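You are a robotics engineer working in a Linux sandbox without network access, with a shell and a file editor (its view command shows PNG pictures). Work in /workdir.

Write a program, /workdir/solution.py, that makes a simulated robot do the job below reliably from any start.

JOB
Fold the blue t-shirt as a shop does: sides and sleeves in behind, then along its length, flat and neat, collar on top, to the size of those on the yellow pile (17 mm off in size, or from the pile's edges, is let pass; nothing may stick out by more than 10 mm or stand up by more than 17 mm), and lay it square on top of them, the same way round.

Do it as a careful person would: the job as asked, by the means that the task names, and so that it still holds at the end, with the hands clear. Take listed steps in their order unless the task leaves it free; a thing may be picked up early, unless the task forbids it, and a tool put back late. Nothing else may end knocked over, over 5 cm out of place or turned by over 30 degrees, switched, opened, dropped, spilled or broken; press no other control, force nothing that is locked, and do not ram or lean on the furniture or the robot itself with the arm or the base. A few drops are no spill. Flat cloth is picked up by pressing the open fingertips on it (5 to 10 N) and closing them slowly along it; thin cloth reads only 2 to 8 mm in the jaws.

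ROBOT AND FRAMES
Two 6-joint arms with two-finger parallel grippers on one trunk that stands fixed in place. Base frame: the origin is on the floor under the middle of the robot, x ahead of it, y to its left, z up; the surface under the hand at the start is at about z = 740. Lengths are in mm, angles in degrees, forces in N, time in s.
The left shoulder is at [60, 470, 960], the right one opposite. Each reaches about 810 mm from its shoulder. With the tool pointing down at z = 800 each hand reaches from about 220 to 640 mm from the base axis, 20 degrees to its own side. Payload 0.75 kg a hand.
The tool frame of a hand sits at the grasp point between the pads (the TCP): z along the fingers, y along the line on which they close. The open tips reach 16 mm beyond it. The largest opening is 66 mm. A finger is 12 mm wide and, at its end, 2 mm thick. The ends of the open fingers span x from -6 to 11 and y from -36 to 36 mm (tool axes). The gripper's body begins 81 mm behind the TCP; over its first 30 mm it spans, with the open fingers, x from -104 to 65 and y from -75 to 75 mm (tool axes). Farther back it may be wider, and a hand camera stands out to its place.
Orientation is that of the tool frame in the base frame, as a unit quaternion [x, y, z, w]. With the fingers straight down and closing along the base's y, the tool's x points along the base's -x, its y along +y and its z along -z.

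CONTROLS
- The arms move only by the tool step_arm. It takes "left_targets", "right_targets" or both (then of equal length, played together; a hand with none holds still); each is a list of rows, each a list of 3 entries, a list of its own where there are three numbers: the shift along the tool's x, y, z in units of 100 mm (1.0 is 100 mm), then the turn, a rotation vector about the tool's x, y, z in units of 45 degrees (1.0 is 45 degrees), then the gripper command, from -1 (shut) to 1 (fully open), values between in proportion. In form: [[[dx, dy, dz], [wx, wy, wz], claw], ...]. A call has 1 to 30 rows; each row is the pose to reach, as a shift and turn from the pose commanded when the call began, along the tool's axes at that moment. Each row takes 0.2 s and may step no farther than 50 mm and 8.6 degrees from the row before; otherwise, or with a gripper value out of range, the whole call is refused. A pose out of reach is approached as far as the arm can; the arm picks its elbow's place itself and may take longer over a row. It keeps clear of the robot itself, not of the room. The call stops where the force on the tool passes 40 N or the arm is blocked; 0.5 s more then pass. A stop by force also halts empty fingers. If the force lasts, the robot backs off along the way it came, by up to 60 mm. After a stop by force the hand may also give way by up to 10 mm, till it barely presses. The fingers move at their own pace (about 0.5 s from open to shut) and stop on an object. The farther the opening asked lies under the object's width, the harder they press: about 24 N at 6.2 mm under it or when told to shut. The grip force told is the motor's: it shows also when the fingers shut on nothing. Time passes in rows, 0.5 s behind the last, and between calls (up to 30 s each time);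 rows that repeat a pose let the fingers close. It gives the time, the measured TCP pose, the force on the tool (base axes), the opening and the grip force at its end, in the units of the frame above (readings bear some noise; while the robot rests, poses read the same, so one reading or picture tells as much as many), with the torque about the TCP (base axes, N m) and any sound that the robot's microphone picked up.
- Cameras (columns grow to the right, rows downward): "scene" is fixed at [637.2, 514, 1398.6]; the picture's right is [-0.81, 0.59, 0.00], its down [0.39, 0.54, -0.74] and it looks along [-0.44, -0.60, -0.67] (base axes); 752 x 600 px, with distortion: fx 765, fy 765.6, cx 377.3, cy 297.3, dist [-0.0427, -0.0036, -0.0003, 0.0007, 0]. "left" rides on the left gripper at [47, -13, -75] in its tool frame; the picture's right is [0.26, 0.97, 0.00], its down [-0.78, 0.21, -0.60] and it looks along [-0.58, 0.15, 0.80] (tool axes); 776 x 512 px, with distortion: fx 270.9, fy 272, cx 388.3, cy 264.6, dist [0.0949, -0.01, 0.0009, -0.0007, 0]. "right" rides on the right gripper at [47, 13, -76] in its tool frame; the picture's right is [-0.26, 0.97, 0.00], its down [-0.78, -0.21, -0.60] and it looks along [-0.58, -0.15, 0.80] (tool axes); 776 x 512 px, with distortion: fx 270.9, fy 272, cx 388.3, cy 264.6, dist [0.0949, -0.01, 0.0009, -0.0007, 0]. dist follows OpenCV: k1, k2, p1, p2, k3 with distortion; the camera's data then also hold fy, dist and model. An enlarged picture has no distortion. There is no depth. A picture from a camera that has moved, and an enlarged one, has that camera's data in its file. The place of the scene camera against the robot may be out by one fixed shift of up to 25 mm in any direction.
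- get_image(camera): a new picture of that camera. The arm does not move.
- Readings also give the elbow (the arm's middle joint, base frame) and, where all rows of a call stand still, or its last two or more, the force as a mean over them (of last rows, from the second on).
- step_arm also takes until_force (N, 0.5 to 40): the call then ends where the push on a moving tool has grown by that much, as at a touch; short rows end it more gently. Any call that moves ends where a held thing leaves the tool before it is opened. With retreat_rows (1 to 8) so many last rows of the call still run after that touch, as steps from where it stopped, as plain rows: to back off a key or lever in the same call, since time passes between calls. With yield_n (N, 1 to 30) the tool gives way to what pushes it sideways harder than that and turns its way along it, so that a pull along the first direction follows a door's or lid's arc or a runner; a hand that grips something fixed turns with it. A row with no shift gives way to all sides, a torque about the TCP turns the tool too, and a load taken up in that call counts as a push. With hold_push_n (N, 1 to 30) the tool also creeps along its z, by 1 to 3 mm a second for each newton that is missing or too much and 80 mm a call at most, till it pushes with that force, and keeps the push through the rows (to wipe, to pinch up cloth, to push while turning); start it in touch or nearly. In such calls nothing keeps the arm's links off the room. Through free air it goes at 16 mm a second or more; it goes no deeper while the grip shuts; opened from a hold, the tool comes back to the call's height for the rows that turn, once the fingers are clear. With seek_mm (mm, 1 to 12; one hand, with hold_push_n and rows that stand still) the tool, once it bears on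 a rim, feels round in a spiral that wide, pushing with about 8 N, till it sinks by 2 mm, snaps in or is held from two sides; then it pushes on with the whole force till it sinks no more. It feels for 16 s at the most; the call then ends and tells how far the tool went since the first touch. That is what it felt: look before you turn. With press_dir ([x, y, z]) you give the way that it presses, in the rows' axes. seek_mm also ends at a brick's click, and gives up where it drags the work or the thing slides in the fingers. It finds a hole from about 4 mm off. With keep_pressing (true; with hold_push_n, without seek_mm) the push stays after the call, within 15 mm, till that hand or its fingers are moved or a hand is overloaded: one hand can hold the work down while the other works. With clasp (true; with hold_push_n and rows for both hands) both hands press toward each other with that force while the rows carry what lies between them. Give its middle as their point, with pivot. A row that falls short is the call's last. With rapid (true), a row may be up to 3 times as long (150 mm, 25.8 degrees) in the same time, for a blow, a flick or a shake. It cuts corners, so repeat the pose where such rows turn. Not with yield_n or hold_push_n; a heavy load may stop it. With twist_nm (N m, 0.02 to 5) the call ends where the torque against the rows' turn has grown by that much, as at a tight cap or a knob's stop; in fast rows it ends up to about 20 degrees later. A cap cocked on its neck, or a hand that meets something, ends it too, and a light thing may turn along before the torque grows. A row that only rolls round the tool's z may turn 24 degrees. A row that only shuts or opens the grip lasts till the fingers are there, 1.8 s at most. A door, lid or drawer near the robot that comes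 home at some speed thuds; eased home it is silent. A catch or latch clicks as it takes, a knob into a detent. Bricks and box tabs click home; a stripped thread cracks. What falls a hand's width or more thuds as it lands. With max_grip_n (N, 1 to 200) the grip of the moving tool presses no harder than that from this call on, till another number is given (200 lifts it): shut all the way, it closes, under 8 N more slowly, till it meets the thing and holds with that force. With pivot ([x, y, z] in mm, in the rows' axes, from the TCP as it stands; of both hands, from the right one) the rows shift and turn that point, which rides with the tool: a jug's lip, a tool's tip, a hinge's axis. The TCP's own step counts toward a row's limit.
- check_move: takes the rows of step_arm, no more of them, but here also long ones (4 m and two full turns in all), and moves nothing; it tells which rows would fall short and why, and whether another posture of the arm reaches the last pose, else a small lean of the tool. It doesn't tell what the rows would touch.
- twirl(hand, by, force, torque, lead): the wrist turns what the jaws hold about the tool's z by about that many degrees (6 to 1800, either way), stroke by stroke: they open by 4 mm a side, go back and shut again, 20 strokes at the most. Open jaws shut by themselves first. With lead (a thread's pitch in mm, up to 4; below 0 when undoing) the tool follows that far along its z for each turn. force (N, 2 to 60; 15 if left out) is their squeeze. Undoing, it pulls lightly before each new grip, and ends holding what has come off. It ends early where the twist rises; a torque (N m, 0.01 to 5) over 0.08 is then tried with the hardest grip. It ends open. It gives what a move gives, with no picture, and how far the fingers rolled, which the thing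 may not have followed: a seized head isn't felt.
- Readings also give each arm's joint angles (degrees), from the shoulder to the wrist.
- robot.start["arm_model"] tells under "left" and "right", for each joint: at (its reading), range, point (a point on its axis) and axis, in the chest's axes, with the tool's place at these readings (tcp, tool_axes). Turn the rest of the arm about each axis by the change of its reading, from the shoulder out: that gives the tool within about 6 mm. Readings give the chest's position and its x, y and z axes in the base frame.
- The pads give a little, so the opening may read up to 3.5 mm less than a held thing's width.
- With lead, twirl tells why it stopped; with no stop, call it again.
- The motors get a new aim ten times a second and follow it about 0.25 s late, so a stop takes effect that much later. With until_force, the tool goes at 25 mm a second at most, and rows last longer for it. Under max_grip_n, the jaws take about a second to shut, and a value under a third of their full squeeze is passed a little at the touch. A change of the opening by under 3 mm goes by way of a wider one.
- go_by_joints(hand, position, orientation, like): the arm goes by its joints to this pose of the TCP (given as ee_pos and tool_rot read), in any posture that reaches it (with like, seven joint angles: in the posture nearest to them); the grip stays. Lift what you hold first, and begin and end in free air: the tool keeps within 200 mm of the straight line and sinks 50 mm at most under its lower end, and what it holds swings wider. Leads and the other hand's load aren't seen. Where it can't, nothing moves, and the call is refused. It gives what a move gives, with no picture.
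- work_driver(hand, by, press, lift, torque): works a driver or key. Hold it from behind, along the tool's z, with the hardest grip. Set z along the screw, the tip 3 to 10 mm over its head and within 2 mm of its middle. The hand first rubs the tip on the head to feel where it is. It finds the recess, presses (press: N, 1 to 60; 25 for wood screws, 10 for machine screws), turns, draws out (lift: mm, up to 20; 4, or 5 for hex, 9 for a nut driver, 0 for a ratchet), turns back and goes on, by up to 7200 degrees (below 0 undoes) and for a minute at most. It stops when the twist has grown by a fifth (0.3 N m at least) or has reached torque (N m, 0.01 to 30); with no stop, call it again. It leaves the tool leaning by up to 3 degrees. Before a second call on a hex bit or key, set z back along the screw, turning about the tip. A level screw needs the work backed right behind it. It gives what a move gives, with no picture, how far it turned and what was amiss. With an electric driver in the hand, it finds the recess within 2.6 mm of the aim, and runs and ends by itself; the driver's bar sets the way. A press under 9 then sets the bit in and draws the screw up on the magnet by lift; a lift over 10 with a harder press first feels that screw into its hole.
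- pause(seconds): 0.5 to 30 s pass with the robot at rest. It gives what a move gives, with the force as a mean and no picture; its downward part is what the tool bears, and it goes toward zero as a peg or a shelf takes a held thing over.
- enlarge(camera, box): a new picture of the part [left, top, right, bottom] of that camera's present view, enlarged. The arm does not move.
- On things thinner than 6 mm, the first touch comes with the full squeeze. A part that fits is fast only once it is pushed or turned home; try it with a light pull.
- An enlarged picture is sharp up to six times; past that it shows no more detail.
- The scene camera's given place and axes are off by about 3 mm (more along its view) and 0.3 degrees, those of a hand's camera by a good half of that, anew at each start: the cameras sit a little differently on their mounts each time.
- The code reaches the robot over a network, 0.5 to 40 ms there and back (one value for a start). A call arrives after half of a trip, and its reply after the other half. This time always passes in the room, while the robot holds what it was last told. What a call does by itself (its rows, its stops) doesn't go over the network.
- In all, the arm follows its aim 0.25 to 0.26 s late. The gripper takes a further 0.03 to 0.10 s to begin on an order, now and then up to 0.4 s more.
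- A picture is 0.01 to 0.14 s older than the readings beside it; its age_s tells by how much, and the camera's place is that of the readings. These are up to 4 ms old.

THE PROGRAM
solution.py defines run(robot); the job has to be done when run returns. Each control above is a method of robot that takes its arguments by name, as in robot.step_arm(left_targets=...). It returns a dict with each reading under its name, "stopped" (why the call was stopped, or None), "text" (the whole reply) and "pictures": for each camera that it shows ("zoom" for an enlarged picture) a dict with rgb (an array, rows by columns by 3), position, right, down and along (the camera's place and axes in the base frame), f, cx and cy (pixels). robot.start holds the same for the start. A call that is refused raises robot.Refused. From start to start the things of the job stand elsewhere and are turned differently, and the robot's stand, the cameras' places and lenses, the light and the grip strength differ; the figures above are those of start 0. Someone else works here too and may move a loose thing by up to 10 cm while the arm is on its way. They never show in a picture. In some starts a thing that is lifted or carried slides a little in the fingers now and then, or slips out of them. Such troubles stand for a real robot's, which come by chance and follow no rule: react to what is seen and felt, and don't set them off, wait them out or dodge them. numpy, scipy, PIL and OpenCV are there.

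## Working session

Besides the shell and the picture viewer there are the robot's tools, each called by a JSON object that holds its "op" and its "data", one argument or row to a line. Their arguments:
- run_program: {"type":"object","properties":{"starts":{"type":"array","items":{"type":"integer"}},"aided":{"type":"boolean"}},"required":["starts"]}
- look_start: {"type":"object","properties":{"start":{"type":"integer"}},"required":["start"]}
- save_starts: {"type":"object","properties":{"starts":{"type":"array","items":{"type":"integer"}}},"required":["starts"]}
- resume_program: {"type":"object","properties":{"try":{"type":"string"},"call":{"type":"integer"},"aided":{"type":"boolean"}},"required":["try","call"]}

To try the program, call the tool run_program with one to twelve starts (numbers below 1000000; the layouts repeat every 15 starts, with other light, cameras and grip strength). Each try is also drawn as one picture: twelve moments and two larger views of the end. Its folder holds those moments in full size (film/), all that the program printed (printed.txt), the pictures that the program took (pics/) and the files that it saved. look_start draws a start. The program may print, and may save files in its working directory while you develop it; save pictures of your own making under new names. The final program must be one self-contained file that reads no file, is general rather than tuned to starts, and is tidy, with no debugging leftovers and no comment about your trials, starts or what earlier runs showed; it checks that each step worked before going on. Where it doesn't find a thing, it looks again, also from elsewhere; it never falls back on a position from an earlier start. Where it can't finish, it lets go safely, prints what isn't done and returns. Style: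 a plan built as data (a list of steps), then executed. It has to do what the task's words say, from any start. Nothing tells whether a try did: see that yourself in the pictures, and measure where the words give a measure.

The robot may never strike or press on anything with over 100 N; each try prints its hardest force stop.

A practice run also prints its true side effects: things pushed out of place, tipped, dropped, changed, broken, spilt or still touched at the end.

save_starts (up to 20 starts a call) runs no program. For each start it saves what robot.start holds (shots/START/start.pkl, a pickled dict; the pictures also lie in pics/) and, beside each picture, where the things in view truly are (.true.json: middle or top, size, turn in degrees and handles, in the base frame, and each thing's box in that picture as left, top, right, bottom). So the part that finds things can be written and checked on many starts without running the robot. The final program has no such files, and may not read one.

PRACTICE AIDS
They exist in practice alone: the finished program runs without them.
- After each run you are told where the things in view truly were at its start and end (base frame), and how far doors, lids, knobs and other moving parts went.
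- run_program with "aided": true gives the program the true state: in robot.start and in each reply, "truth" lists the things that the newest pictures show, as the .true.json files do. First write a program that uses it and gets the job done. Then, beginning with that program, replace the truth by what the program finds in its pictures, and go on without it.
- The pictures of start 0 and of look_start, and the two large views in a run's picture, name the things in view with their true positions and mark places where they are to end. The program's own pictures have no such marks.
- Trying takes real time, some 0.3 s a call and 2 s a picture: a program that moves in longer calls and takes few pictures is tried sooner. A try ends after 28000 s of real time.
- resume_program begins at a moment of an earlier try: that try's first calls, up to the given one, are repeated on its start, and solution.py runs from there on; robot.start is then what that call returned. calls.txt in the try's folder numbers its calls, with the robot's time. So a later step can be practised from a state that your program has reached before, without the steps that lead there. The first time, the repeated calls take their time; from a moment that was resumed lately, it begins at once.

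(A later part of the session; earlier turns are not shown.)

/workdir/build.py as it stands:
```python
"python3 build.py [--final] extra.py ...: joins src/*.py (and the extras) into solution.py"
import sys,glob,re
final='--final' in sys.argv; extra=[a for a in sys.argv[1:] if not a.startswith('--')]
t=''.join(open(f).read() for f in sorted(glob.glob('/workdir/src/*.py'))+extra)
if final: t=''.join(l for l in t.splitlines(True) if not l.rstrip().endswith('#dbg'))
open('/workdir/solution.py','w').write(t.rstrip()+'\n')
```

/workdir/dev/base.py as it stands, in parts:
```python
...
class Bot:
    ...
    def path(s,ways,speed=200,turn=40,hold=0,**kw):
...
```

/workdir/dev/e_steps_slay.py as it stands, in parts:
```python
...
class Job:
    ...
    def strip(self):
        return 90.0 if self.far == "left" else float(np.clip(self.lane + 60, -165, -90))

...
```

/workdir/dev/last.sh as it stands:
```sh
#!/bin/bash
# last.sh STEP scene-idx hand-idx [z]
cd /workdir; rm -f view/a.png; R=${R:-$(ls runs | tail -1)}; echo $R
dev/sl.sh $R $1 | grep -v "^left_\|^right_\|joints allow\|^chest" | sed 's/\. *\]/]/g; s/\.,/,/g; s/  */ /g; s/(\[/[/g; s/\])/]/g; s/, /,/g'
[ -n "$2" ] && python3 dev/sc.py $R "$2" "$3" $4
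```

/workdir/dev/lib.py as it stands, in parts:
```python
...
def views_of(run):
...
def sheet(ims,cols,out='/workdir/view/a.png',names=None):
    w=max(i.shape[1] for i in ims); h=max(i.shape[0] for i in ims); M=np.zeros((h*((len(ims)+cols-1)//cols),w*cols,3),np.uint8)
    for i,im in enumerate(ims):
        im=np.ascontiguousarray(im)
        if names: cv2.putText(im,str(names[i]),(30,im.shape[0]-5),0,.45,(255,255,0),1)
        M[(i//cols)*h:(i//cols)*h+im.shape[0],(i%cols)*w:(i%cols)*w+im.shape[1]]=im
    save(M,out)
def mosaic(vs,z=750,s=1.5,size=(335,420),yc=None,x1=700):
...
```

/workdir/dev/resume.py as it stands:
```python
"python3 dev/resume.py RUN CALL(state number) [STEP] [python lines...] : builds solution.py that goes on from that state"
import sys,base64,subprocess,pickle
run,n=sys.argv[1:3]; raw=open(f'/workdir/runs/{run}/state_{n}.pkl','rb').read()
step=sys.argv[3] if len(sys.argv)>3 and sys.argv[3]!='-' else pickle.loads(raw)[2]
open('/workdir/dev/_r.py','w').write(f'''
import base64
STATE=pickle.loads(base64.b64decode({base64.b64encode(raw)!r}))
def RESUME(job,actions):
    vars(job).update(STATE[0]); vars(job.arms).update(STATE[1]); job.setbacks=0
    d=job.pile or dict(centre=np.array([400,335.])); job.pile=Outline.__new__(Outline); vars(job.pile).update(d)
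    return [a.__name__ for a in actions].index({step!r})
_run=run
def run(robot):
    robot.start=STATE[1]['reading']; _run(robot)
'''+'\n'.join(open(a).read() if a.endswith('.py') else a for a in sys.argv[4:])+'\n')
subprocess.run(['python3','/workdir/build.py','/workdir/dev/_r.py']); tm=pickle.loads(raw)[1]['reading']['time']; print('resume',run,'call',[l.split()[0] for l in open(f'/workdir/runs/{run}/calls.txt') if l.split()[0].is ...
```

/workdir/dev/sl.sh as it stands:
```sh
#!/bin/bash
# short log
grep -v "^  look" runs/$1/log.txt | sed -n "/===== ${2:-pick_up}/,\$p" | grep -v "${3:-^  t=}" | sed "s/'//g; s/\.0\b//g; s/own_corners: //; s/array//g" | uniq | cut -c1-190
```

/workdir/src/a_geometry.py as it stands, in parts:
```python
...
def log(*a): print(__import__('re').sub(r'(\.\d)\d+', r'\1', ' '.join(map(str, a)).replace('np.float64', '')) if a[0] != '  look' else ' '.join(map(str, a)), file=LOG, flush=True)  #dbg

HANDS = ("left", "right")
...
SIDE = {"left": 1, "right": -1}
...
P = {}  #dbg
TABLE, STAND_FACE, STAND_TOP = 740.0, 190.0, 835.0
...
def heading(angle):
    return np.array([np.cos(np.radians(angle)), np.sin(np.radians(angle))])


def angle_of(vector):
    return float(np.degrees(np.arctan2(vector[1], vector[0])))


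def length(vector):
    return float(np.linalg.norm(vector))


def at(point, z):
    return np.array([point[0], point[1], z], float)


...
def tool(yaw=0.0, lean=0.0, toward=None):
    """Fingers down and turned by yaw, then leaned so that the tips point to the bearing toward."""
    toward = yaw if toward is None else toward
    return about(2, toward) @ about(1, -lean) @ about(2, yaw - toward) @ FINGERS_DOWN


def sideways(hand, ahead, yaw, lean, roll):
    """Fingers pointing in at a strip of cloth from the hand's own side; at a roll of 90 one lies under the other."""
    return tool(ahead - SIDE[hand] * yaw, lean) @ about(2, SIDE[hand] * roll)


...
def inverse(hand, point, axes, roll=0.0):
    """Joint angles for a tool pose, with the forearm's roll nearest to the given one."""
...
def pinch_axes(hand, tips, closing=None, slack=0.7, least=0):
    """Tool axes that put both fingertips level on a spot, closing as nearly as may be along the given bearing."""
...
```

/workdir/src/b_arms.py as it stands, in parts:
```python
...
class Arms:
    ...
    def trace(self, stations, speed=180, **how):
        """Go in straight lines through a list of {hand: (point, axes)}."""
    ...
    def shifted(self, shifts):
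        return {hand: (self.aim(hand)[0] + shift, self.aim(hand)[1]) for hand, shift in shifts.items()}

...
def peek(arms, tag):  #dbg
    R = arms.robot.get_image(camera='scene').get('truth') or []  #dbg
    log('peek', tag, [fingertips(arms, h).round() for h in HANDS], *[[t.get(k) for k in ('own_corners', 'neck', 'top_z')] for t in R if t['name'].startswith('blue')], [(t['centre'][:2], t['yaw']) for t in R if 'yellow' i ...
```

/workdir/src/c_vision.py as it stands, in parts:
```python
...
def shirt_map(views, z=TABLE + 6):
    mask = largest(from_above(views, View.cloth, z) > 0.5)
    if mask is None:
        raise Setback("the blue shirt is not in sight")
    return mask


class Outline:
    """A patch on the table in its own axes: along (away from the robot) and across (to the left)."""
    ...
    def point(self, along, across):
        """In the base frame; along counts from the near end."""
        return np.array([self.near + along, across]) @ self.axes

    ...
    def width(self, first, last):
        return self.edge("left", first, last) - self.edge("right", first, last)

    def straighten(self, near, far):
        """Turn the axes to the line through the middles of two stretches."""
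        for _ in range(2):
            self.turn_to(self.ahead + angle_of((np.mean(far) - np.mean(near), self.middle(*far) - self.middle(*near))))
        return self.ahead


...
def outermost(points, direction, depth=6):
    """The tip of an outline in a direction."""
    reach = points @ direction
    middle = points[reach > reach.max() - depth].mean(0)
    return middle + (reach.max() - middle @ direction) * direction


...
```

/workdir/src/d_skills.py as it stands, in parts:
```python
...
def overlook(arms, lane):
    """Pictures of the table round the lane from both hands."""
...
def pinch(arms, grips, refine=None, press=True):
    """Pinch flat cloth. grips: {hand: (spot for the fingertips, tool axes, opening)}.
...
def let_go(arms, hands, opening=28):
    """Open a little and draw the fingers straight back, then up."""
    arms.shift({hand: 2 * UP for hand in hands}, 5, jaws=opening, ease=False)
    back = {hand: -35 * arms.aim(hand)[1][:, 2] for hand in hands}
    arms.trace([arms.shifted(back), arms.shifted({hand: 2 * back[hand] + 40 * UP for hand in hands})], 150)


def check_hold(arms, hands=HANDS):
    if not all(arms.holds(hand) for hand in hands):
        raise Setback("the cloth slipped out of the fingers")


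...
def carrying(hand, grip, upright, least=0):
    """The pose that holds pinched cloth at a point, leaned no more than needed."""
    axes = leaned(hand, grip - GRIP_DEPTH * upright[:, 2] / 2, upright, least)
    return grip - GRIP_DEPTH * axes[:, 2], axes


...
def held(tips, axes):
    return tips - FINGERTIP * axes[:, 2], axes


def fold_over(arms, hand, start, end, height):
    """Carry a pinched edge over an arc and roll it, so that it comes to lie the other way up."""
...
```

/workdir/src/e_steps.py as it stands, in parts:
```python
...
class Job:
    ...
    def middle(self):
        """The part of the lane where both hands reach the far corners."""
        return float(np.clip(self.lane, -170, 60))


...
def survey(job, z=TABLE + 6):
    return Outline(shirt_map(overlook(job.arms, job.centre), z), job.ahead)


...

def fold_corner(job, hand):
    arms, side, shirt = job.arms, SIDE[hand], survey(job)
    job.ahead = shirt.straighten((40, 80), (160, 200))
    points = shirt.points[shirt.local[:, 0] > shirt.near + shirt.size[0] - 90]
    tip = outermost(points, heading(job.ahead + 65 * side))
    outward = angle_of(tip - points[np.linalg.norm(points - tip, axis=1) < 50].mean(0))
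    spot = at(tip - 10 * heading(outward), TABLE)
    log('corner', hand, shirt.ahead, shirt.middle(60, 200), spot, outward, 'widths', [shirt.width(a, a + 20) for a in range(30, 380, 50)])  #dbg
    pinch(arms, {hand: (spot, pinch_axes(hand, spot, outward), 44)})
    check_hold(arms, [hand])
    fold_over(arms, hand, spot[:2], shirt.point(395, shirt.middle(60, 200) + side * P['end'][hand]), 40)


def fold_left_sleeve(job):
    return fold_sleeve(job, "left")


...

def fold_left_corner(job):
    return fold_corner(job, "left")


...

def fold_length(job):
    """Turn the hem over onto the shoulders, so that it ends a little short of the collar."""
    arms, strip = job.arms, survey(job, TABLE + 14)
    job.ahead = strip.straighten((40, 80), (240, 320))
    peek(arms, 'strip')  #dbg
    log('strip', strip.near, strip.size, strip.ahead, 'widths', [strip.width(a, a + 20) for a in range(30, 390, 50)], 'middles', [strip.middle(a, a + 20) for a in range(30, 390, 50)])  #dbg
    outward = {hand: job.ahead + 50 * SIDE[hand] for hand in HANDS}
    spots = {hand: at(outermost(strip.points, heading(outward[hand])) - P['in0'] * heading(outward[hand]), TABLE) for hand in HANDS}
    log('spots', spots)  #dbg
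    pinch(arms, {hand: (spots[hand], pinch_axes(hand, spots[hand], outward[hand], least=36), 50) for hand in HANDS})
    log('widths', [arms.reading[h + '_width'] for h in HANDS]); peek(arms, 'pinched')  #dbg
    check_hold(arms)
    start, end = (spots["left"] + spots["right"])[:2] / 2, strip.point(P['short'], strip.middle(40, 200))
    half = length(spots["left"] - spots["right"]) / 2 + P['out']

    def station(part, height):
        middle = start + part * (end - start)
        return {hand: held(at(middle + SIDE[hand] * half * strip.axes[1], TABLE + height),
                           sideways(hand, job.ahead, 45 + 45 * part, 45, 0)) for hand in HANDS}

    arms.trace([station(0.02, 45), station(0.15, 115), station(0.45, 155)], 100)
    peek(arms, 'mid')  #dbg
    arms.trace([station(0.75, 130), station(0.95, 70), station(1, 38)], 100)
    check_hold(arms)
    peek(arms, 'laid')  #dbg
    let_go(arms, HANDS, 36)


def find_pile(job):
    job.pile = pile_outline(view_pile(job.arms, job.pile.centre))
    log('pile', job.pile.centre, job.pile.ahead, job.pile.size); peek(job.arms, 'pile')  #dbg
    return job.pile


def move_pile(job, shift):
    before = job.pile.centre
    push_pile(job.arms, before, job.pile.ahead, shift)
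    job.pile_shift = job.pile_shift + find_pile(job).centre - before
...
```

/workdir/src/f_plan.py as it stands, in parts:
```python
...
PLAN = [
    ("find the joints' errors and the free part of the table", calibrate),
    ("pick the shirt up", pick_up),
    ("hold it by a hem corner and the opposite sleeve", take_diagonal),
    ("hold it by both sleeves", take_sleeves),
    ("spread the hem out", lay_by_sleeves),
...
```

View /workdir/view/a.png

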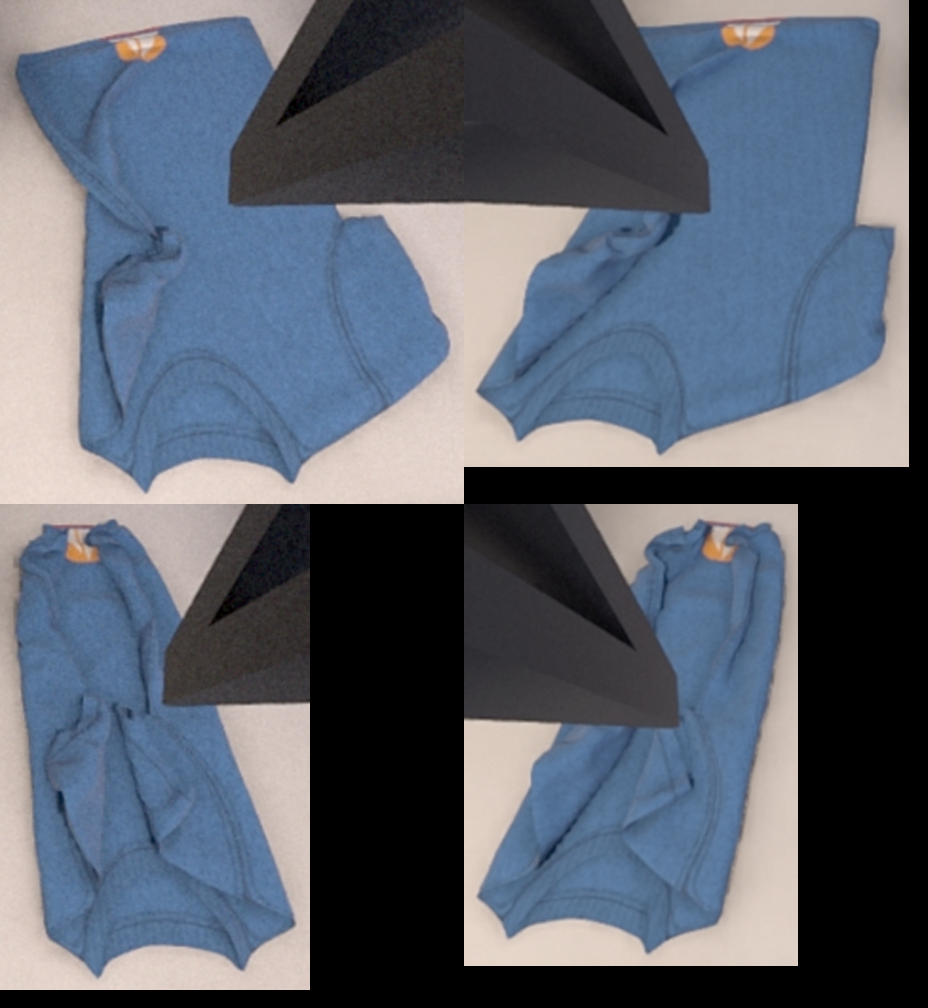

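```bash
cd /workdir; cp -r src old/src_0300; python3 - <<'E'
import re
s=open('src/e_steps.py').read()
a=s.index('def fold_corner('); b=s.index('def fold_left_sleeve')
s=s[:a]+s[b:]
a=s.index('def fold_left_corner'); b=s.index('def find_pile')
s=s[:a]+'''def fold_length(job):
    """Take the hem where the side folds meet it, turn its corners in, and lay it on the shoulders."""
    arms, shirt = job.arms, survey(job, TABLE + 10)
    job.ahead = shirt.straighten((40, 80), (160, 200))
    line = shirt.middle(60, 200)
    hem = shirt.points[shirt.local[:, 0] > shirt.near + shirt.size[0] - 100]
    apex = outermost(hem[np.abs(hem @ shirt.axes[1] - line) < 12], shirt.axes[0])
    grips = {}
    for hand in HANDS:
        corner = outermost(hem, heading(job.ahead + 65 * SIDE[hand]))
        inward = angle_of(apex - corner)
        outward = inward + 90 * SIDE[hand]
        edge = outermost(hem[np.abs((hem - corner) @ heading(inward) - P['flap']) < 5], heading(outward), 3)
        spot = at(edge - P['in0'] * heading(outward), TABLE)
        grips[hand] = spot, pinch_axes(hand, spot, outward, least=30), 44
        log('hem', hand, corner, apex, spot, outward)  #dbg
    pinch(arms, grips)
    log('widths', [arms.reading[h + '_width'] for h in HANDS]); peek(arms, 'pinched')  #dbg
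    check_hold(arms)
    start, end = (grips["left"][0] + grips["right"][0])[:2] / 2, shirt.point(P['short'], line)
    half = length(grips["left"][0] - grips["right"][0]) / 2 + P['out']

    def station(part, height, yaw):
        points = {hand: at(start + part * (end - start) + SIDE[hand] * half * shirt.axes[1], TABLE + height) for hand in HANDS}
        return {hand: carrying(hand, point, tool(job.ahead + SIDE[hand] * yaw)) for hand, point in points.items()}

    arms.trace([station(*s) for s in P['arc'][:3]], 100)
    peek(arms, 'mid')  #dbg
    arms.trace([station(*s) for s in P['arc'][3:5]], 100)
    peek(arms, 'down')  #dbg
    arms.trace([station(*s) for s in P['arc'][5:]], 100)
    check_hold(arms)
    peek(arms, 'laid')  #dbg
    let_go(arms, HANDS)


'''+s[b:]
open('src/e_steps.py','w').write(s)
s=open('src/f_plan.py').read()
s=re.sub(r'.*fold_(left|right)_corner.*\n','',s); open('src/f_plan.py','w').write(s)
E
cat > dev/p.py <<'E'
P.update(lay=[(212,385),(300,350),(450,225),(580,95),(655,8)])
P.update(dx=-15, fold=dict(left=98,right=100), flap=72, in0=8, out=2, short=46, s2=14, in2=22, tilt=25, out2=6, back=50)
P.update(arc=[(0.02,60,-55),(0.2,150,-10),(0.5,200,60),(0.72,170,85),(0.9,110,85),(1,45,85)])
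P.update(path=[(180,240),(180,205),(155,175),(85,135),(15,70),(0,28)])
STOP_AT=('put_pile_back',)
E
echo "STOP_AT=('lay_on_pile',)" > dev/s.py
python3 dev/resume.py 061_start7 31 fold_length dev/p.py "STOP_AT=('draw_pile_near',)" "_fl=fold_length
def fold_length(job): _fl(job); survey(job); peek(job.arms,'end')
PLAN[[a.__name__ for _,a in PLAN].index('fold_length')]=('x',fold_length)"
```

```text
resume 061_start7 call ['138'] fold_length
```

{"op": "resume_program", "data": {
  "try": "061_start7",
  "call": 138,
  "aided": true
}}

```text
start 7: the program ran to its end; ended at 277 s after 27 calls; force stops 0; side effects: none; picture: runs/069_start7/film.png
truly, at the start (base frame, mm): blue t-shirt middle [423.0, 50.0, 768.0], its own corners (two of the hem, then the upper outer ends) [[493.0, 16.0, 742.0], [396.0, 16.0, 741.0], [459.0, 129.0, 741.0], [460.0, 83.0, 777.0]], the middle of its top edge [447.0, 87.0, 769.0], 22% lying open; folded yellow t-shirt middle [399.0, 338.0, 771.0], turned -90.0 degrees; folded yellow t-shirt middle [409.0, 341.0, 750.0], turned -93.0 degrees; red tape gun middle [539.0, -306.0, 769.0], turned 10.0 degrees
truly, at the end (base frame, mm): blue t-shirt middle [329.0, -19.0, 757.0], its own corners (two of the hem, then the upper outer ends) [[191.0, -88.0, 762.0], [217.0, 52.0, 750.0], [353.0, 51.0, 756.0], [325.0, -52.0, 755.0]], the middle of its top edge [253.0, -14.0, 742.0], 24% lying open
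truly, parts that move: brown carton left top flap turns from 90 (shut) to 0 (open) degrees: 0 at the start, 0 to 0 on the way, 0 at the end; brown carton front top flap turns from 90 (shut) to 0 (open) degrees: 0 at the start, 0 to 0 on the way, 0 at the end; brown carton left wall turns from 90 (shut) to 0 (open) degrees: 2 at the start, 2 to 2 on the way, 2 at the end; brown carton left bottom flap turns from 90 (shut) to 0 (open) degrees: 0 at the start, 0 to 0 on the way, 0 at the end; brown carton front bottom flap turns from 90 (shut) to 0 (open) degrees: 0 at the start, 0 to 0 on the way, 0 at the end; light switch rocker turns from -7 (shut) to 7 (open) degrees: 7 at the start, 7 to 7 on the way, 7 at the end
```

```bash
cd /workdir; dev/last.sh fold_length "[0,1,2,3,4]" "[[-4,-3,-2,-1]]" 760 | grep -v truth | cut -c1-250
```

```text
069_start7
===== fold_length call 1 t 243.6
hem left [600.8 120.6] [591.9 -28.9] [614.2 48. 740] -3.4
hem right [ 609.8 -166.4] [591.9 -28.9] [638.5 -90.4 740] 7.4
pinch miss {left: [-1.6,0.6,5.1],right: [ 3.2,4.5,10.2]}
widths [3.6,3.6]
peek pinched [[614,48,745],[644,-85,751]] [[[623,-165,747],[618,115,751],[362,54,752],[339,-54,765]],[253,-14,742],790] [[399,338],-90)]
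peek mid [[445,47,911],[442,-89,913]] [[[395,-89,960],[422,73,929],[362,53,753],[339,-54,765]],[252,-14,742],965] [[399,338],-90)]
peek down [[306,49,833],[304,-90,834]] [[[260,-76,880],[279,60,855],[361,52,754],[335,-55,761]],[252,-14,742],884] [[399,338],-90)]
peek laid [[275,46,781],[272,-90,780]] [[[222,-74,821],[246,57,800],[354,51,756],[324,-52,754]],[252,-14,742],827] [[399,338],-90)]
peek end [[ 297,134,1149],[ 295,-200,1155]] [[[191,-88,762],[217,52,750],[353,51,756],[325,-52,755]],[253,-14,742],800] []
===== draw_pile_near call 28 t 276.8
```

View /workdir/view/a.png

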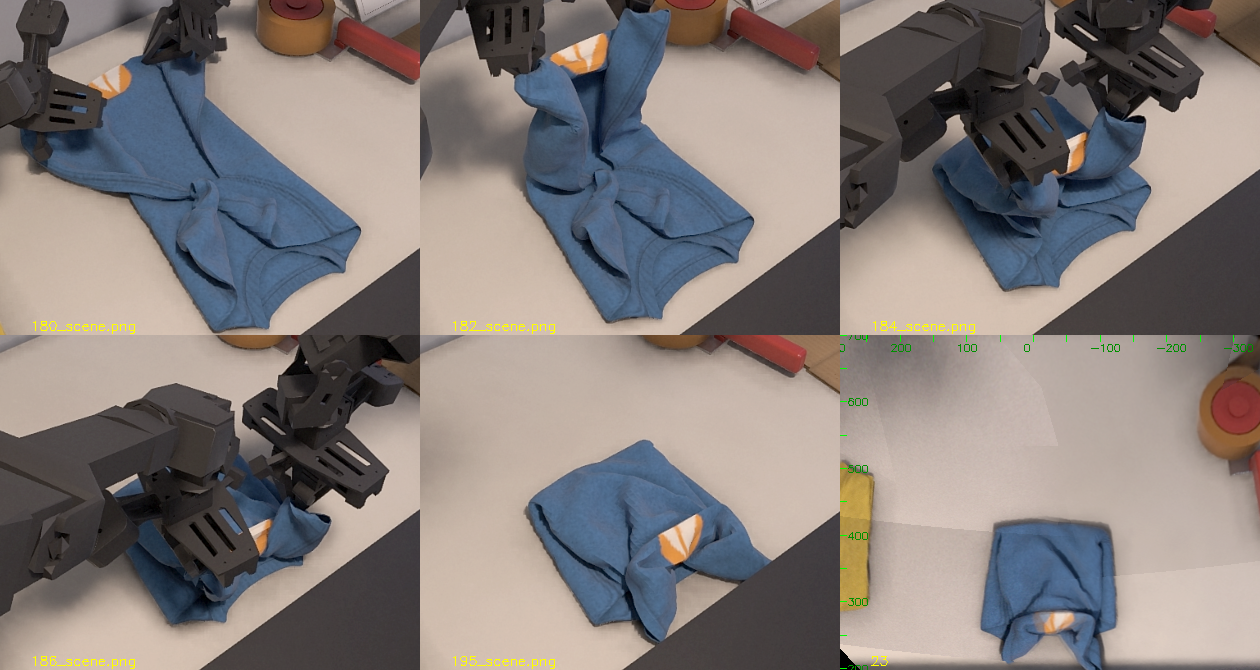

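```bash
cd /workdir; cp old/src_0300/*.py src/; python3 - <<'E'
s=open('src/e_steps.py').read()
a=s.index("    outward = {hand: job.ahead + 50 * SIDE[hand] for hand in HANDS}\n    spots = {hand: at(outermost(strip"); b=s.index('def find_pile')
s=s[:a]+'''    grip = strip.size[0] - P['s0']
    line, half = strip.middle(grip - 15, grip + 5), strip.width(grip - 15, grip + 5) / 2 - P['in0']
    spots = {hand: at(strip.point(grip, line + SIDE[hand] * half), TABLE + 4) for hand in HANDS}
    log('spots', spots)  #dbg
    pinch(arms, {hand: (spots[hand], pinch_axes(hand, spots[hand], job.ahead + 40 * SIDE[hand], least=32), P['open0']) for hand in HANDS})
    log('widths', [arms.reading[h + '_width'] for h in HANDS]); peek(arms, 'pinched')  #dbg
    check_hold(arms)
    start, end = strip.point(grip, line), strip.point(P['short'], strip.middle(40, 200))

    def station(part, height, yaw, lean, roll):
        middle = start + part * (end - start)
        return {hand: held(at(middle + SIDE[hand] * (half + P['out']) * strip.axes[1], TABLE + height),
                           sideways(hand, job.ahead, yaw, lean, roll)) for hand in HANDS}

    arms.trace([station(*s) for s in P['arc'][:3]], 100)
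    peek(arms, 'mid')  #dbg
    arms.trace([station(*s) for s in P['arc'][3:]], 100)
    check_hold(arms)
    peek(arms, 'laid')  #dbg
    let_go(arms, HANDS, 40)
    if P.get('stop'): log('Y', Outline(shirt_map(overlook(arms, job.centre), TABLE + 18)).size); peek(arms, 'end')  #dbg


'''+s[b:]
open('src/e_steps.py','w').write(s)
E
cat > dev/p.py <<'E'
P.update(lay=[(212,385),(300,350),(450,225),(580,95),(655,8)])
P.update(dx=-15, fold=dict(left=98,right=100), end=dict(left=30,right=16), s0=40, in0=24, open0=60, out=3, short=125, s2=14, in2=22, tilt=25, out2=6, back=50)
P.update(arc=[(0.02,45,50,45,0),(0.18,100,54,45,0),(0.5,130,58,45,0),(0.78,108,58,45,0),(0.95,65,58,45,0),(1,38,58,45,0)])
P.update(path=[(180,240),(180,205),(155,175),(85,135),(15,70),(0,28)])
STOP_AT=('put_pile_back',)
E
python3 dev/resume.py 061_start7 62 fold_length dev/p.py "STOP_AT=('draw_pile_near',); P['stop']=1"
```

```text
resume 061_start7 call ['169'] fold_length
```

{"op": "resume_program", "data": {
  "try": "061_start7",
  "call": 169,
  "aided": true
}}

```text
start 7: the program ran to its end; ended at 331 s after 29 calls; force stops 0; side effects: none; picture: runs/070_start7/film.png
truly, at the start (base frame, mm): blue t-shirt middle [423.0, 50.0, 768.0], its own corners (two of the hem, then the upper outer ends) [[493.0, 16.0, 742.0], [396.0, 16.0, 741.0], [459.0, 129.0, 741.0], [460.0, 83.0, 777.0]], the middle of its top edge [447.0, 87.0, 769.0], 22% lying open; folded yellow t-shirt middle [399.0, 338.0, 771.0], turned -90.0 degrees; folded yellow t-shirt middle [409.0, 341.0, 750.0], turned -93.0 degrees; red tape gun middle [539.0, -306.0, 769.0], turned 10.0 degrees
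truly, at the end (base frame, mm): blue t-shirt middle [372.0, -8.0, 757.0], its own corners (two of the hem, then the upper outer ends) [[339.0, -25.0, 796.0], [329.0, 30.0, 792.0], [371.0, 63.0, 750.0], [343.0, -48.0, 754.0]], the middle of its top edge [256.0, -7.0, 742.0], 27% lying open
truly, parts that move: brown carton left top flap turns from 90 (shut) to 0 (open) degrees: 0 at the start, 0 to 0 on the way, 0 at the end; light switch rocker turns from -7 (shut) to 7 (open) degrees: 7 at the start, 7 to 7 on the way, 7 at the end; brown carton front top flap turns from 90 (shut) to 0 (open) degrees: 0 at the start, 0 to 0 on the way, 0 at the end; brown carton left wall turns from 90 (shut) to 0 (open) degrees: 2 at the start, 2 to 2 on the way, 2 at the end; brown carton left bottom flap turns from 90 (shut) to 0 (open) degrees: 0 at the start, 0 to 0 on the way, 0 at the end; brown carton front bottom flap turns from 90 (shut) to 0 (open) degrees: 0 at the start, 0 to 0 on the way, 0 at the end
```

```bash
cd /workdir; dev/last.sh fold_length "[0,1,2,3,4]" "[[-4,-3,-2,-1]]" 760 | grep -v truth | cut -c1-250
```

```text
070_start7
===== fold_length call 1 t 288.4
peek strip [[ 296,136,1150],[ 294,-200,1157]] [[[609,-26,767],[611,20,777],[370,63,753],[340,-51,765]],[253,-4,742],793] []
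strip 237.6 [417.1 194.3] -1.5 widths [188.2,189.9,185.9,187.9,185.9,178.2,160.2,122] middles [-10.4,-10.3,-10.9,-10.7,-10.4,-10.9,-12.6,-17.3]
spots {left: [615.6,20.8,744],right: [612.9,-78.2,744]}
pinch miss {left: [ 3.6,-1.9,1.6],right: [-0.5,-0.6,7.7]}
widths [4.9,4.8]
peek pinched [[619,16,746],[612,-74,752]] [[[602,-30,773],[612,18,789],[373,62,754],[345,-51,765]],[256,-7,742],794] [[399,338],-90)]
peek mid [[484,28,847],[483,-74,852]] [[[466,-34,870],[478,31,890],[372,63,754],[345,-51,765]],[256,-7,742],893] [[399,338],-90)]
peek laid [[363,32,777],[361,-70,778]] [[[343,-33,799],[355,36,819],[371,63,749],[343,-49,752]],[256,-7,742],822] [[399,338],-90)]
Y [212.3 213.7]
peek end [[ 295,134,1153],[ 295,-202,1155]] [[[339,-25,796],[329,30,792],[371,63,750],[343,-48,754]],[256,-7,742],804] []
===== draw_pile_near call 30 t 330.4
```

View /workdir/view/a.png

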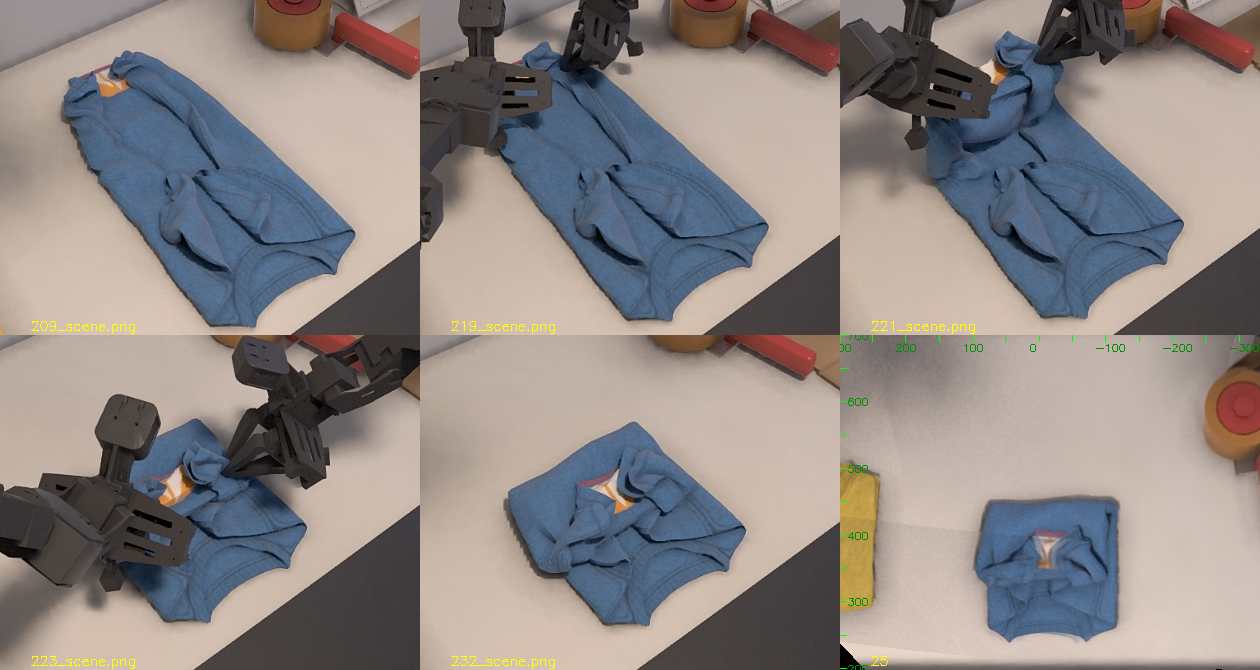

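```bash
cd /workdir; cp old/src_0300/*.py src/; cat > dev/e1.py <<'E'
def untuck(job):
    arms, shirt = job.arms, survey(job)
    job.ahead = shirt.straighten((24, 48), (260, 380))
    spots = {h: at(shirt.point(105, shirt.edge(h, 95, 115) - 48 * SIDE[h]), TABLE) for h in HANDS}
    pinch(arms, {h: (spots[h], pinch_axes(h, spots[h], job.ahead + 90), 30) for h in HANDS})
    arms.trace([arms.shifted({h: np.array([0, 8 * SIDE[h], 65]) for h in HANDS})], rest=2)
    peek(arms, 'up')
    arms.trace([arms.shifted({h: np.array([0, -4 * SIDE[h], -45]) for h in HANDS})], 80)
    let_go(arms, HANDS)

def side_fold(job, hand):
    arms, side, shirt = job.arms, SIDE[hand], survey(job)
    if hand == "left":
        job.ahead = shirt.straighten((24, 48), (260, 380))
    line = shirt.middle(24, 60) if hand == "left" else shirt.edge("right", 320, 350) + 152
    grip = shirt.edge(hand, 330, 350) - 8 * side
    spot = at(shirt.point(340, grip), TABLE)
    pinch(arms, {hand: (spot, pinch_axes(hand, spot, job.ahead + 90, least=40), 44)})
    check_hold(arms, [hand])
    fold_over(arms, hand, spot[:2], shirt.point(335, line - side * 15), 55)

def sleeve_fold(job, hand):
    arms, side, shirt = job.arms, SIDE[hand], survey(job)
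    line = shirt.middle(24, 48) if hand == "left" else shirt.edge("left", 60, 160) - 93
    grip = shirt.edge(hand, 112, 128) - 8 * side
    spot = at(shirt.point(120, grip), TABLE)
    pinch(arms, {hand: (spot, pinch_axes(hand, spot, job.ahead + 90, least=40), 44)})
    check_hold(arms, [hand])
    fold_over(arms, hand, spot[:2], shirt.point(108, 2 * (line + side * 99) - grip), 68)
def s1(job): side_fold(job, 'left')
def s2(job): sleeve_fold(job, 'left')
def s3(job): side_fold(job, 'right')
def s4(job): sleeve_fold(job, 'right')
def s5(job): survey(job)
PLAN[:] = [('x', f) for f in (untuck, s1, s2, s3, s4, s5)]
E
python3 dev/resume.py 040_start7 6 untuck dev/p.py dev/e1.py
```

```text
resume 040_start7 call ['108'] untuck
```

{"op": "resume_program", "data": {
  "try": "040_start7",
  "call": 108,
  "aided": true
}}

```text
start 7: the program ran to its end; ended at 276 s after 48 calls; force stops 0; side effects: none; picture: runs/071_start7/film.png
truly, at the start (base frame, mm): blue t-shirt middle [423.0, 50.0, 768.0], its own corners (two of the hem, then the upper outer ends) [[493.0, 16.0, 742.0], [396.0, 16.0, 741.0], [459.0, 129.0, 741.0], [460.0, 83.0, 777.0]], the middle of its top edge [447.0, 87.0, 769.0], 22% lying open; folded yellow t-shirt middle [399.0, 338.0, 771.0], turned -90.0 degrees; folded yellow t-shirt middle [409.0, 341.0, 750.0], turned -93.0 degrees; red tape gun middle [539.0, -306.0, 769.0], turned 10.0 degrees
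truly, at the end (base frame, mm): blue t-shirt middle [430.0, -22.0, 749.0], its own corners (two of the hem, then the upper outer ends) [[657.0, -151.0, 742.0], [595.0, -48.0, 761.0], [357.0, 136.0, 752.0], [341.0, -194.0, 741.0]], the middle of its top edge [252.0, 8.0, 742.0], 69% lying open; folded yellow t-shirt middle [399.0, 338.0, 771.0], turned -90.0 degrees; folded yellow t-shirt middle [409.0, 341.0, 750.0], turned -93.0 degrees
truly, parts that move: brown carton left top flap turns from 90 (shut) to 0 (open) degrees: 0 at the start, 0 to 0 on the way, 0 at the end; brown carton front top flap turns from 90 (shut) to 0 (open) degrees: 0 at the start, 0 to 0 on the way, 0 at the end; brown carton left wall turns from 90 (shut) to 0 (open) degrees: 2 at the start, 2 to 2 on the way, 2 at the end; light switch rocker turns from -7 (shut) to 7 (open) degrees: 7 at the start, 7 to 7 on the way, 7 at the end; brown carton left bottom flap turns from 90 (shut) to 0 (open) degrees: 0 at the start, 0 to 0 on the way, 0 at the end; brown carton front bottom flap turns from 90 (shut) to 0 (open) degrees: 0 at the start, 0 to 0 on the way, 0 at the end
x: a move was cut short
```

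```bash
cd /workdir; cat > dev/ms.py <<'E'
import sys; sys.path.insert(0,'/workdir/dev')
from lib import *
run='/workdir/runs/'+(sys.argv[1] if len(sys.argv)>1 else sorted(os.listdir('/workdir/runs'))[-1])
V=views_of(run); G=[V[i:i+4] for i in range(len(V)-3) if [v.hand[0] for v in V[i:i+4]]==list('lrlr') and V[i+3].n-V[i].n==4]
G=G[eval(sys.argv[2])] if len(sys.argv)>2 else G
sheet([np.uint8(255*(mosaic(g,s=1.3,size=(385,380))/255.)**.75) for g in G],min(3,len(G)),names=[g[0].n for g in G])
E
grep -h "truth\|=====\|^peek\|SETB" runs/$(ls runs|tail -1)/log.txt | uniq | cut -c1-200 | sed 's/\.0//g'; python3 dev/ms.py
```

```text
===== untuck call 1 t 201.9
  truth {'own_corners': [[659, -175, 742], [663, 125, 751], [334, 142, 741], [342, -195, 741]], 'neck': [242, -4, 742], 'lies_open': 0.9, 'top_z': 765}
peek up [array([333., 135., 795.]), array([ 317., -176.,  795.])] [[[639, -174, 745], [645, 121, 753], [325, 134, 785], [336, -192, 741]], [273, -3, 742], 806] [([399
===== s1 call 18 t 226.3
  truth {'own_corners': [[639, -174, 745], [645, 122, 753], [329, 121, 746], [338, -194, 741]], 'neck': [249, -1, 742], 'lies_open': 0.8, 'top_z': 771}
peek over [array([563., -22., 761.]), array([ 294., -198., 1156.])] [[[658, -158, 742], [600, -52, 769], [338, 126, 744], [341, -194, 741]], [248, 2, 742], 776] [([399.
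===== s2 call 33 t 250.7
  truth {'own_corners': [[657, -151, 742], [595, -47, 763], [338, 126, 744], [341, -194, 741]], 'neck': [248, 2, 742], 'lies_open': 0.7, 'top_z': 771}
peek over [array([349.,  82., 769.]), array([ 294., -200., 1156.])] [[[657, -151, 742], [595, -48, 761], [358, 130, 754], [341, -194, 741]], [252, 8, 742], 798] [([399.
SETBACK a move was cut short
```

View /workdir/view/a.png

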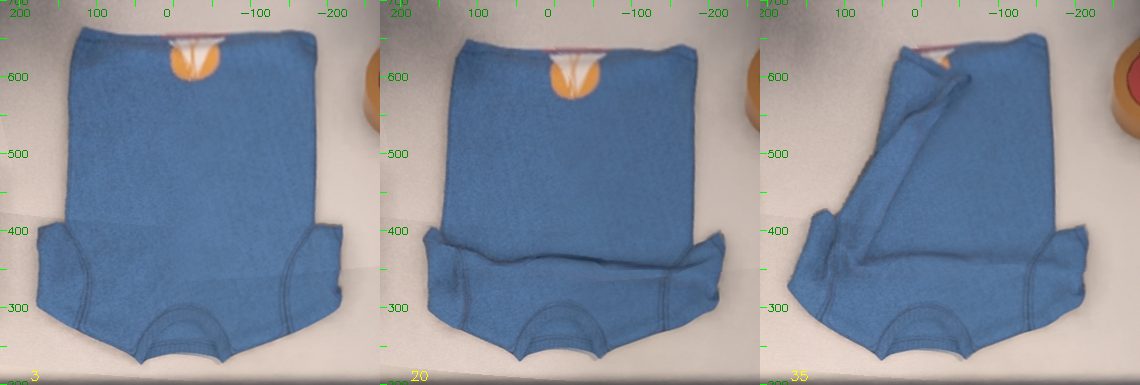

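```bash
cd /workdir; tail -22 runs/071_start7/log.txt | grep -v "truth\|^left_\|^right_" | cut -c1-220; python3 dev/sc.py 071_start7 "[0,1,2]"
```

```text
STOP time: 275.7
left hand out of reach, approached as far as the arm can: row 3 (row 3: the arm would meet the robot's body; short by 5.0 mm and 0.0 degrees)
left joints allow a turn about the tool's z of: [20.0, -200.0]
chest position: [-0.1, 0.0, 959.7]
chest axes: [[1.0, 0.0, 0.0], [0.0, 1.0, 0.0], [0.0, 0.0, 1.0]]
SETBACK a move was cut short
```

View /workdir/view/a.png

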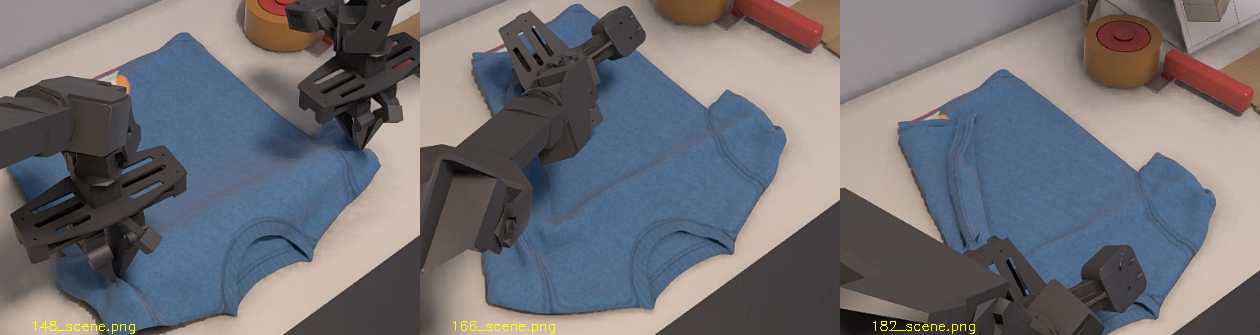

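```bash
cd /workdir; cat > dev/e2.py <<'E'
def tube(job):
    arms, shirt = job.arms, survey(job, TABLE + 8)
    job.ahead = shirt.straighten((40, 80), (160, 200))
    line = shirt.middle(60, 200)
    hem = shirt.points[shirt.local[:, 0] > shirt.near + shirt.size[0] - 100]
    grips, outward = {}, {}
    for hand in HANDS:
        tip = outermost(hem, heading(job.ahead + 65 * SIDE[hand]))
        outward[hand] = angle_of(tip - hem[np.linalg.norm(hem - tip, axis=1) < 50].mean(0))
        spot = at(tip - 8 * heading(outward[hand]), TABLE)
        grips[hand] = spot, pinch_axes(hand, spot, outward[hand]), 34
    log('grips', grips, outward)
    pinch(arms, grips)
    log('widths', [arms.reading[h + '_width'] for h in HANDS]); peek(arms, 'pinched')
    check_hold(arms)
    def station(along, across, height, yaw, lean, roll):
        return {h: held(at(shirt.point(along, line + SIDE[h] * across), TABLE + height), sideways(h, job.ahead, yaw, lean, roll)) for h in HANDS}
    for group in P['tube']:
        arms.trace([station(*s) for s in group], 100); peek(arms, 'tube')
    check_hold(arms)
    let_go(arms, HANDS)
def s5(job): survey(job); peek(job.arms, 'end')
PLAN[:] = [('x', f) for f in (tube, s5)]
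P['tube'] = [[(372, 135, 50, 35, 42, 0), (345, 75, 135, 42, 45, 0), (290, 40, 190, 45, 45, -30)],
             [(225, 36, 205, 45, 45, -60)], [(150, 36, 175, 45, 45, -90)], [(95, 36, 115, 45, 45, -90), (68, 36, 60, 45, 45, -90), (62, 36, 30, 45, 45, -90)]]
E
cat dev/chk.py; python3 dev/resume.py 061_start7 31 tube dev/p.py dev/e2.py; python3 - <<'E'
import sys; sys.path.insert(0,'/workdir/dev')
from lib import *
for r in (0,60,90,-90):
    a=sideways('left',0,45,45,r); print(r,a.T.round(2).tolist(), inverse('left',np.array([300,20,790.]),a).round())
E
```

```text
import sys; sys.path.insert(0,'/workdir/dev')
from lib import *
def show(h,x,y,z,yaw,lean,roll):
    p,a=held(np.array([x,y,z]),sideways(h,0,yaw,lean,roll)); b=p+GRIPPER_BODY@a.T
    print(h[0],x,y,z,'yaw',yaw,'lean',lean,'roll',roll,inverse(h,p,a).round(),round(stretch(h,p,a)),reaches(h,p,a,600),b[:,2].min().round())
if __name__=='__main__':
  for yaw,lean in ((80,42),(65,42),(55,42),(65,55),(55,55),(65,30)):
    for z in (765,865): show('left',435,70,z,yaw,lean,76); show('right',435,-110,z,yaw,lean,76)
  for yaw in (76,60):
    show('left',470,50,875,yaw,52,45); show('left',530,50,1010,yaw,52,0);show('left',530,50,1010,yaw,80,0); show('left',490,330,1017,yaw,50,0); show('left',490,330,1017,yaw,80,0); show('left',400,330,920,yaw,50,35); show('left',320,330,812,yaw,50,78)
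    show('right',470,-90,875,yaw,66,45); show('right',530,-90,1010,yaw,84,0); show('right',490,190,1017,yaw,89,0); show('right',400,190,920,yaw,72,35); show('right',320,190,812,yaw,55,78)
resume 061_start7 call ['138'] tube
0 [[-0.5, 0.5, -0.71], [0.71, 0.71, 0.0], [0.5, -0.5, -0.71]] [-68.  32. 114. -62. -18.  43.]
60 [[0.36, 0.86, -0.35], [0.79, -0.08, 0.61], [0.5, -0.5, -0.71]] [-68.  32. 114. -62. -18. 103.]
90 [[0.71, 0.71, -0.0], [0.5, -0.5, 0.71], [0.5, -0.5, -0.71]] [-68.  32. 114. -62. -18. 133.]
-90 [[-0.71, -0.71, -0.0], [-0.5, 0.5, -0.71], [0.5, -0.5, -0.71]] [-68.  32. 114. -62. -18. -47.]
```

{"op": "resume_program", "data": {
  "try": "061_start7",
  "call": 138,
  "aided": true
}}

```text
start 7: the program ran to its end; ended at 272 s after 25 calls; force stops 0; side effects: boat tee is still touched; picture: runs/072_start7/film.png
truly, at the start (base frame, mm): blue t-shirt middle [423.0, 50.0, 768.0], its own corners (two of the hem, then the upper outer ends) [[493.0, 16.0, 742.0], [396.0, 16.0, 741.0], [459.0, 129.0, 741.0], [460.0, 83.0, 777.0]], the middle of its top edge [447.0, 87.0, 769.0], 22% lying open; folded yellow t-shirt middle [399.0, 338.0, 771.0], turned -90.0 degrees; folded yellow t-shirt middle [409.0, 341.0, 750.0], turned -93.0 degrees; red tape gun middle [539.0, -306.0, 769.0], turned 10.0 degrees
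truly, at the end (base frame, mm): blue t-shirt middle [362.0, -17.0, 757.0], its own corners (two of the hem, then the upper outer ends) [[288.0, -57.0, 751.0], [292.0, 34.0, 766.0], [356.0, 56.0, 751.0], [330.0, -55.0, 756.0]], the middle of its top edge [246.0, -13.0, 742.0], 27% lying open; folded yellow t-shirt middle [399.0, 338.0, 771.0], turned -90.0 degrees; folded yellow t-shirt middle [409.0, 341.0, 750.0], turned -93.0 degrees; red tape gun middle [539.0, -306.0, 769.0], turned 10.0 degrees; brown carton left bottom flap middle [255.0, -455.0, 749.0], turned to 0.0 degrees (shut 90.0, open 0.0); brown carton left wall middle [345.0, -455.0, 749.0], turned to 2.0 degrees (shut 90.0, open 0.0); brown carton left top flap middle [435.0, -455.0, 749.0], turned to 0.0 degrees (shut 90.0, open 0.0); brown carton front bottom flap middle [251.0, -490.0, 742.0], turned to 0.0 degrees (shut 90.0, open 0.0); brown carton middle [345.0, -490.0, 742.0], turned -90.0 degrees; brown carton front top flap middle [439.0, -490.0, 742.0], turned to 0.0 degrees (shut 90.0, open 0.0)
truly, parts that move: brown carton left wall turns from 90 (shut) to 0 (open) degrees: 2 at the start, 2 to 2 on the way, 2 at the end; brown carton left bottom flap turns from 90 (shut) to 0 (open) degrees: 0 at the start, 0 to 0 on the way, 0 at the end; light switch rocker turns from -7 (shut) to 7 (open) degrees: 7 at the start, 7 to 7 on the way, 7 at the end; brown carton left top flap turns from 90 (shut) to 0 (open) degrees: 0 at the start, 0 to 0 on the way, 0 at the end; brown carton front top flap turns from 90 (shut) to 0 (open) degrees: 0 at the start, 0 to 0 on the way, 0 at the end; brown carton front bottom flap turns from 90 (shut) to 0 (open) degrees: 0 at the start, 0 to 0 on the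 way, 0 at the end
x: a move was cut short
```

```bash
cd /workdir; dev/last.sh tube "[1,2,3,4,5]" "[[-4,-3,-2,-1]]" 760 | grep -v truth | cut -c1-220
```

```text
072_start7
===== tube call 1 t 243.6
grips {left: ([597.2,113.5,740],[[-0.8,0.5,0.3],
 [ 0.5,0.9,-0.2],
 [-0.4,0. ,-0.9]],34),right: ([ 608.1,-160.4,740],[[-0.9,-0.2,0.3],
 [-0.2,1. ,0.1],
 [-0.3,0. ,-0.9]],34)} {left: 58.5,right: -75.6}
pinch miss {left: [0.9,0.2,3.2],right: [-0.5,0.2,6.7]}
widths [2.7,2]
peek pinched [[598,112,742],[ 609,-160,746]] [[[610,-153,741],[604,114,753],[355,56,751],[332,-53,765]],[246,-13,742],788] [[399,338],-90)]
peek tube [[518,18,902],[517,-71,908]] [[[518,-62,901],[523,23,912],[354,56,753],[332,-53,765]],[246,-13,742],926] [[399,338],-90)]
peek tube [[456,14,922],[455,-65,925]] [[[455,-56,919],[461,23,929],[354,55,753],[332,-53,765]],[246,-13,742],942] [[399,338],-90)]
peek tube [[381,16,898],[380,-65,900]] [[[379,-54,894],[385,26,903],[354,55,753],[332,-53,765]],[246,-13,742],913] [[399,338],-90)]
peek tube [[290,23,760],[287,-68,764]] [[[288,-59,757],[294,32,765],[355,56,750],[329,-55,756]],[246,-13,742],820] [[399,338],-90)]
STOP time: 271.1
left hand out of reach,approached as far as the arm can: row 2 (row 2: the arm would meet the robots body; short by 3 mm and 0 degrees)
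right hand out of reach,approached as far as the arm can: row 2 (row 2: the arm would meet the robots body; short by 10 mm and 0 degrees)
take_aim refused right
SETBACK a move was cut short
```

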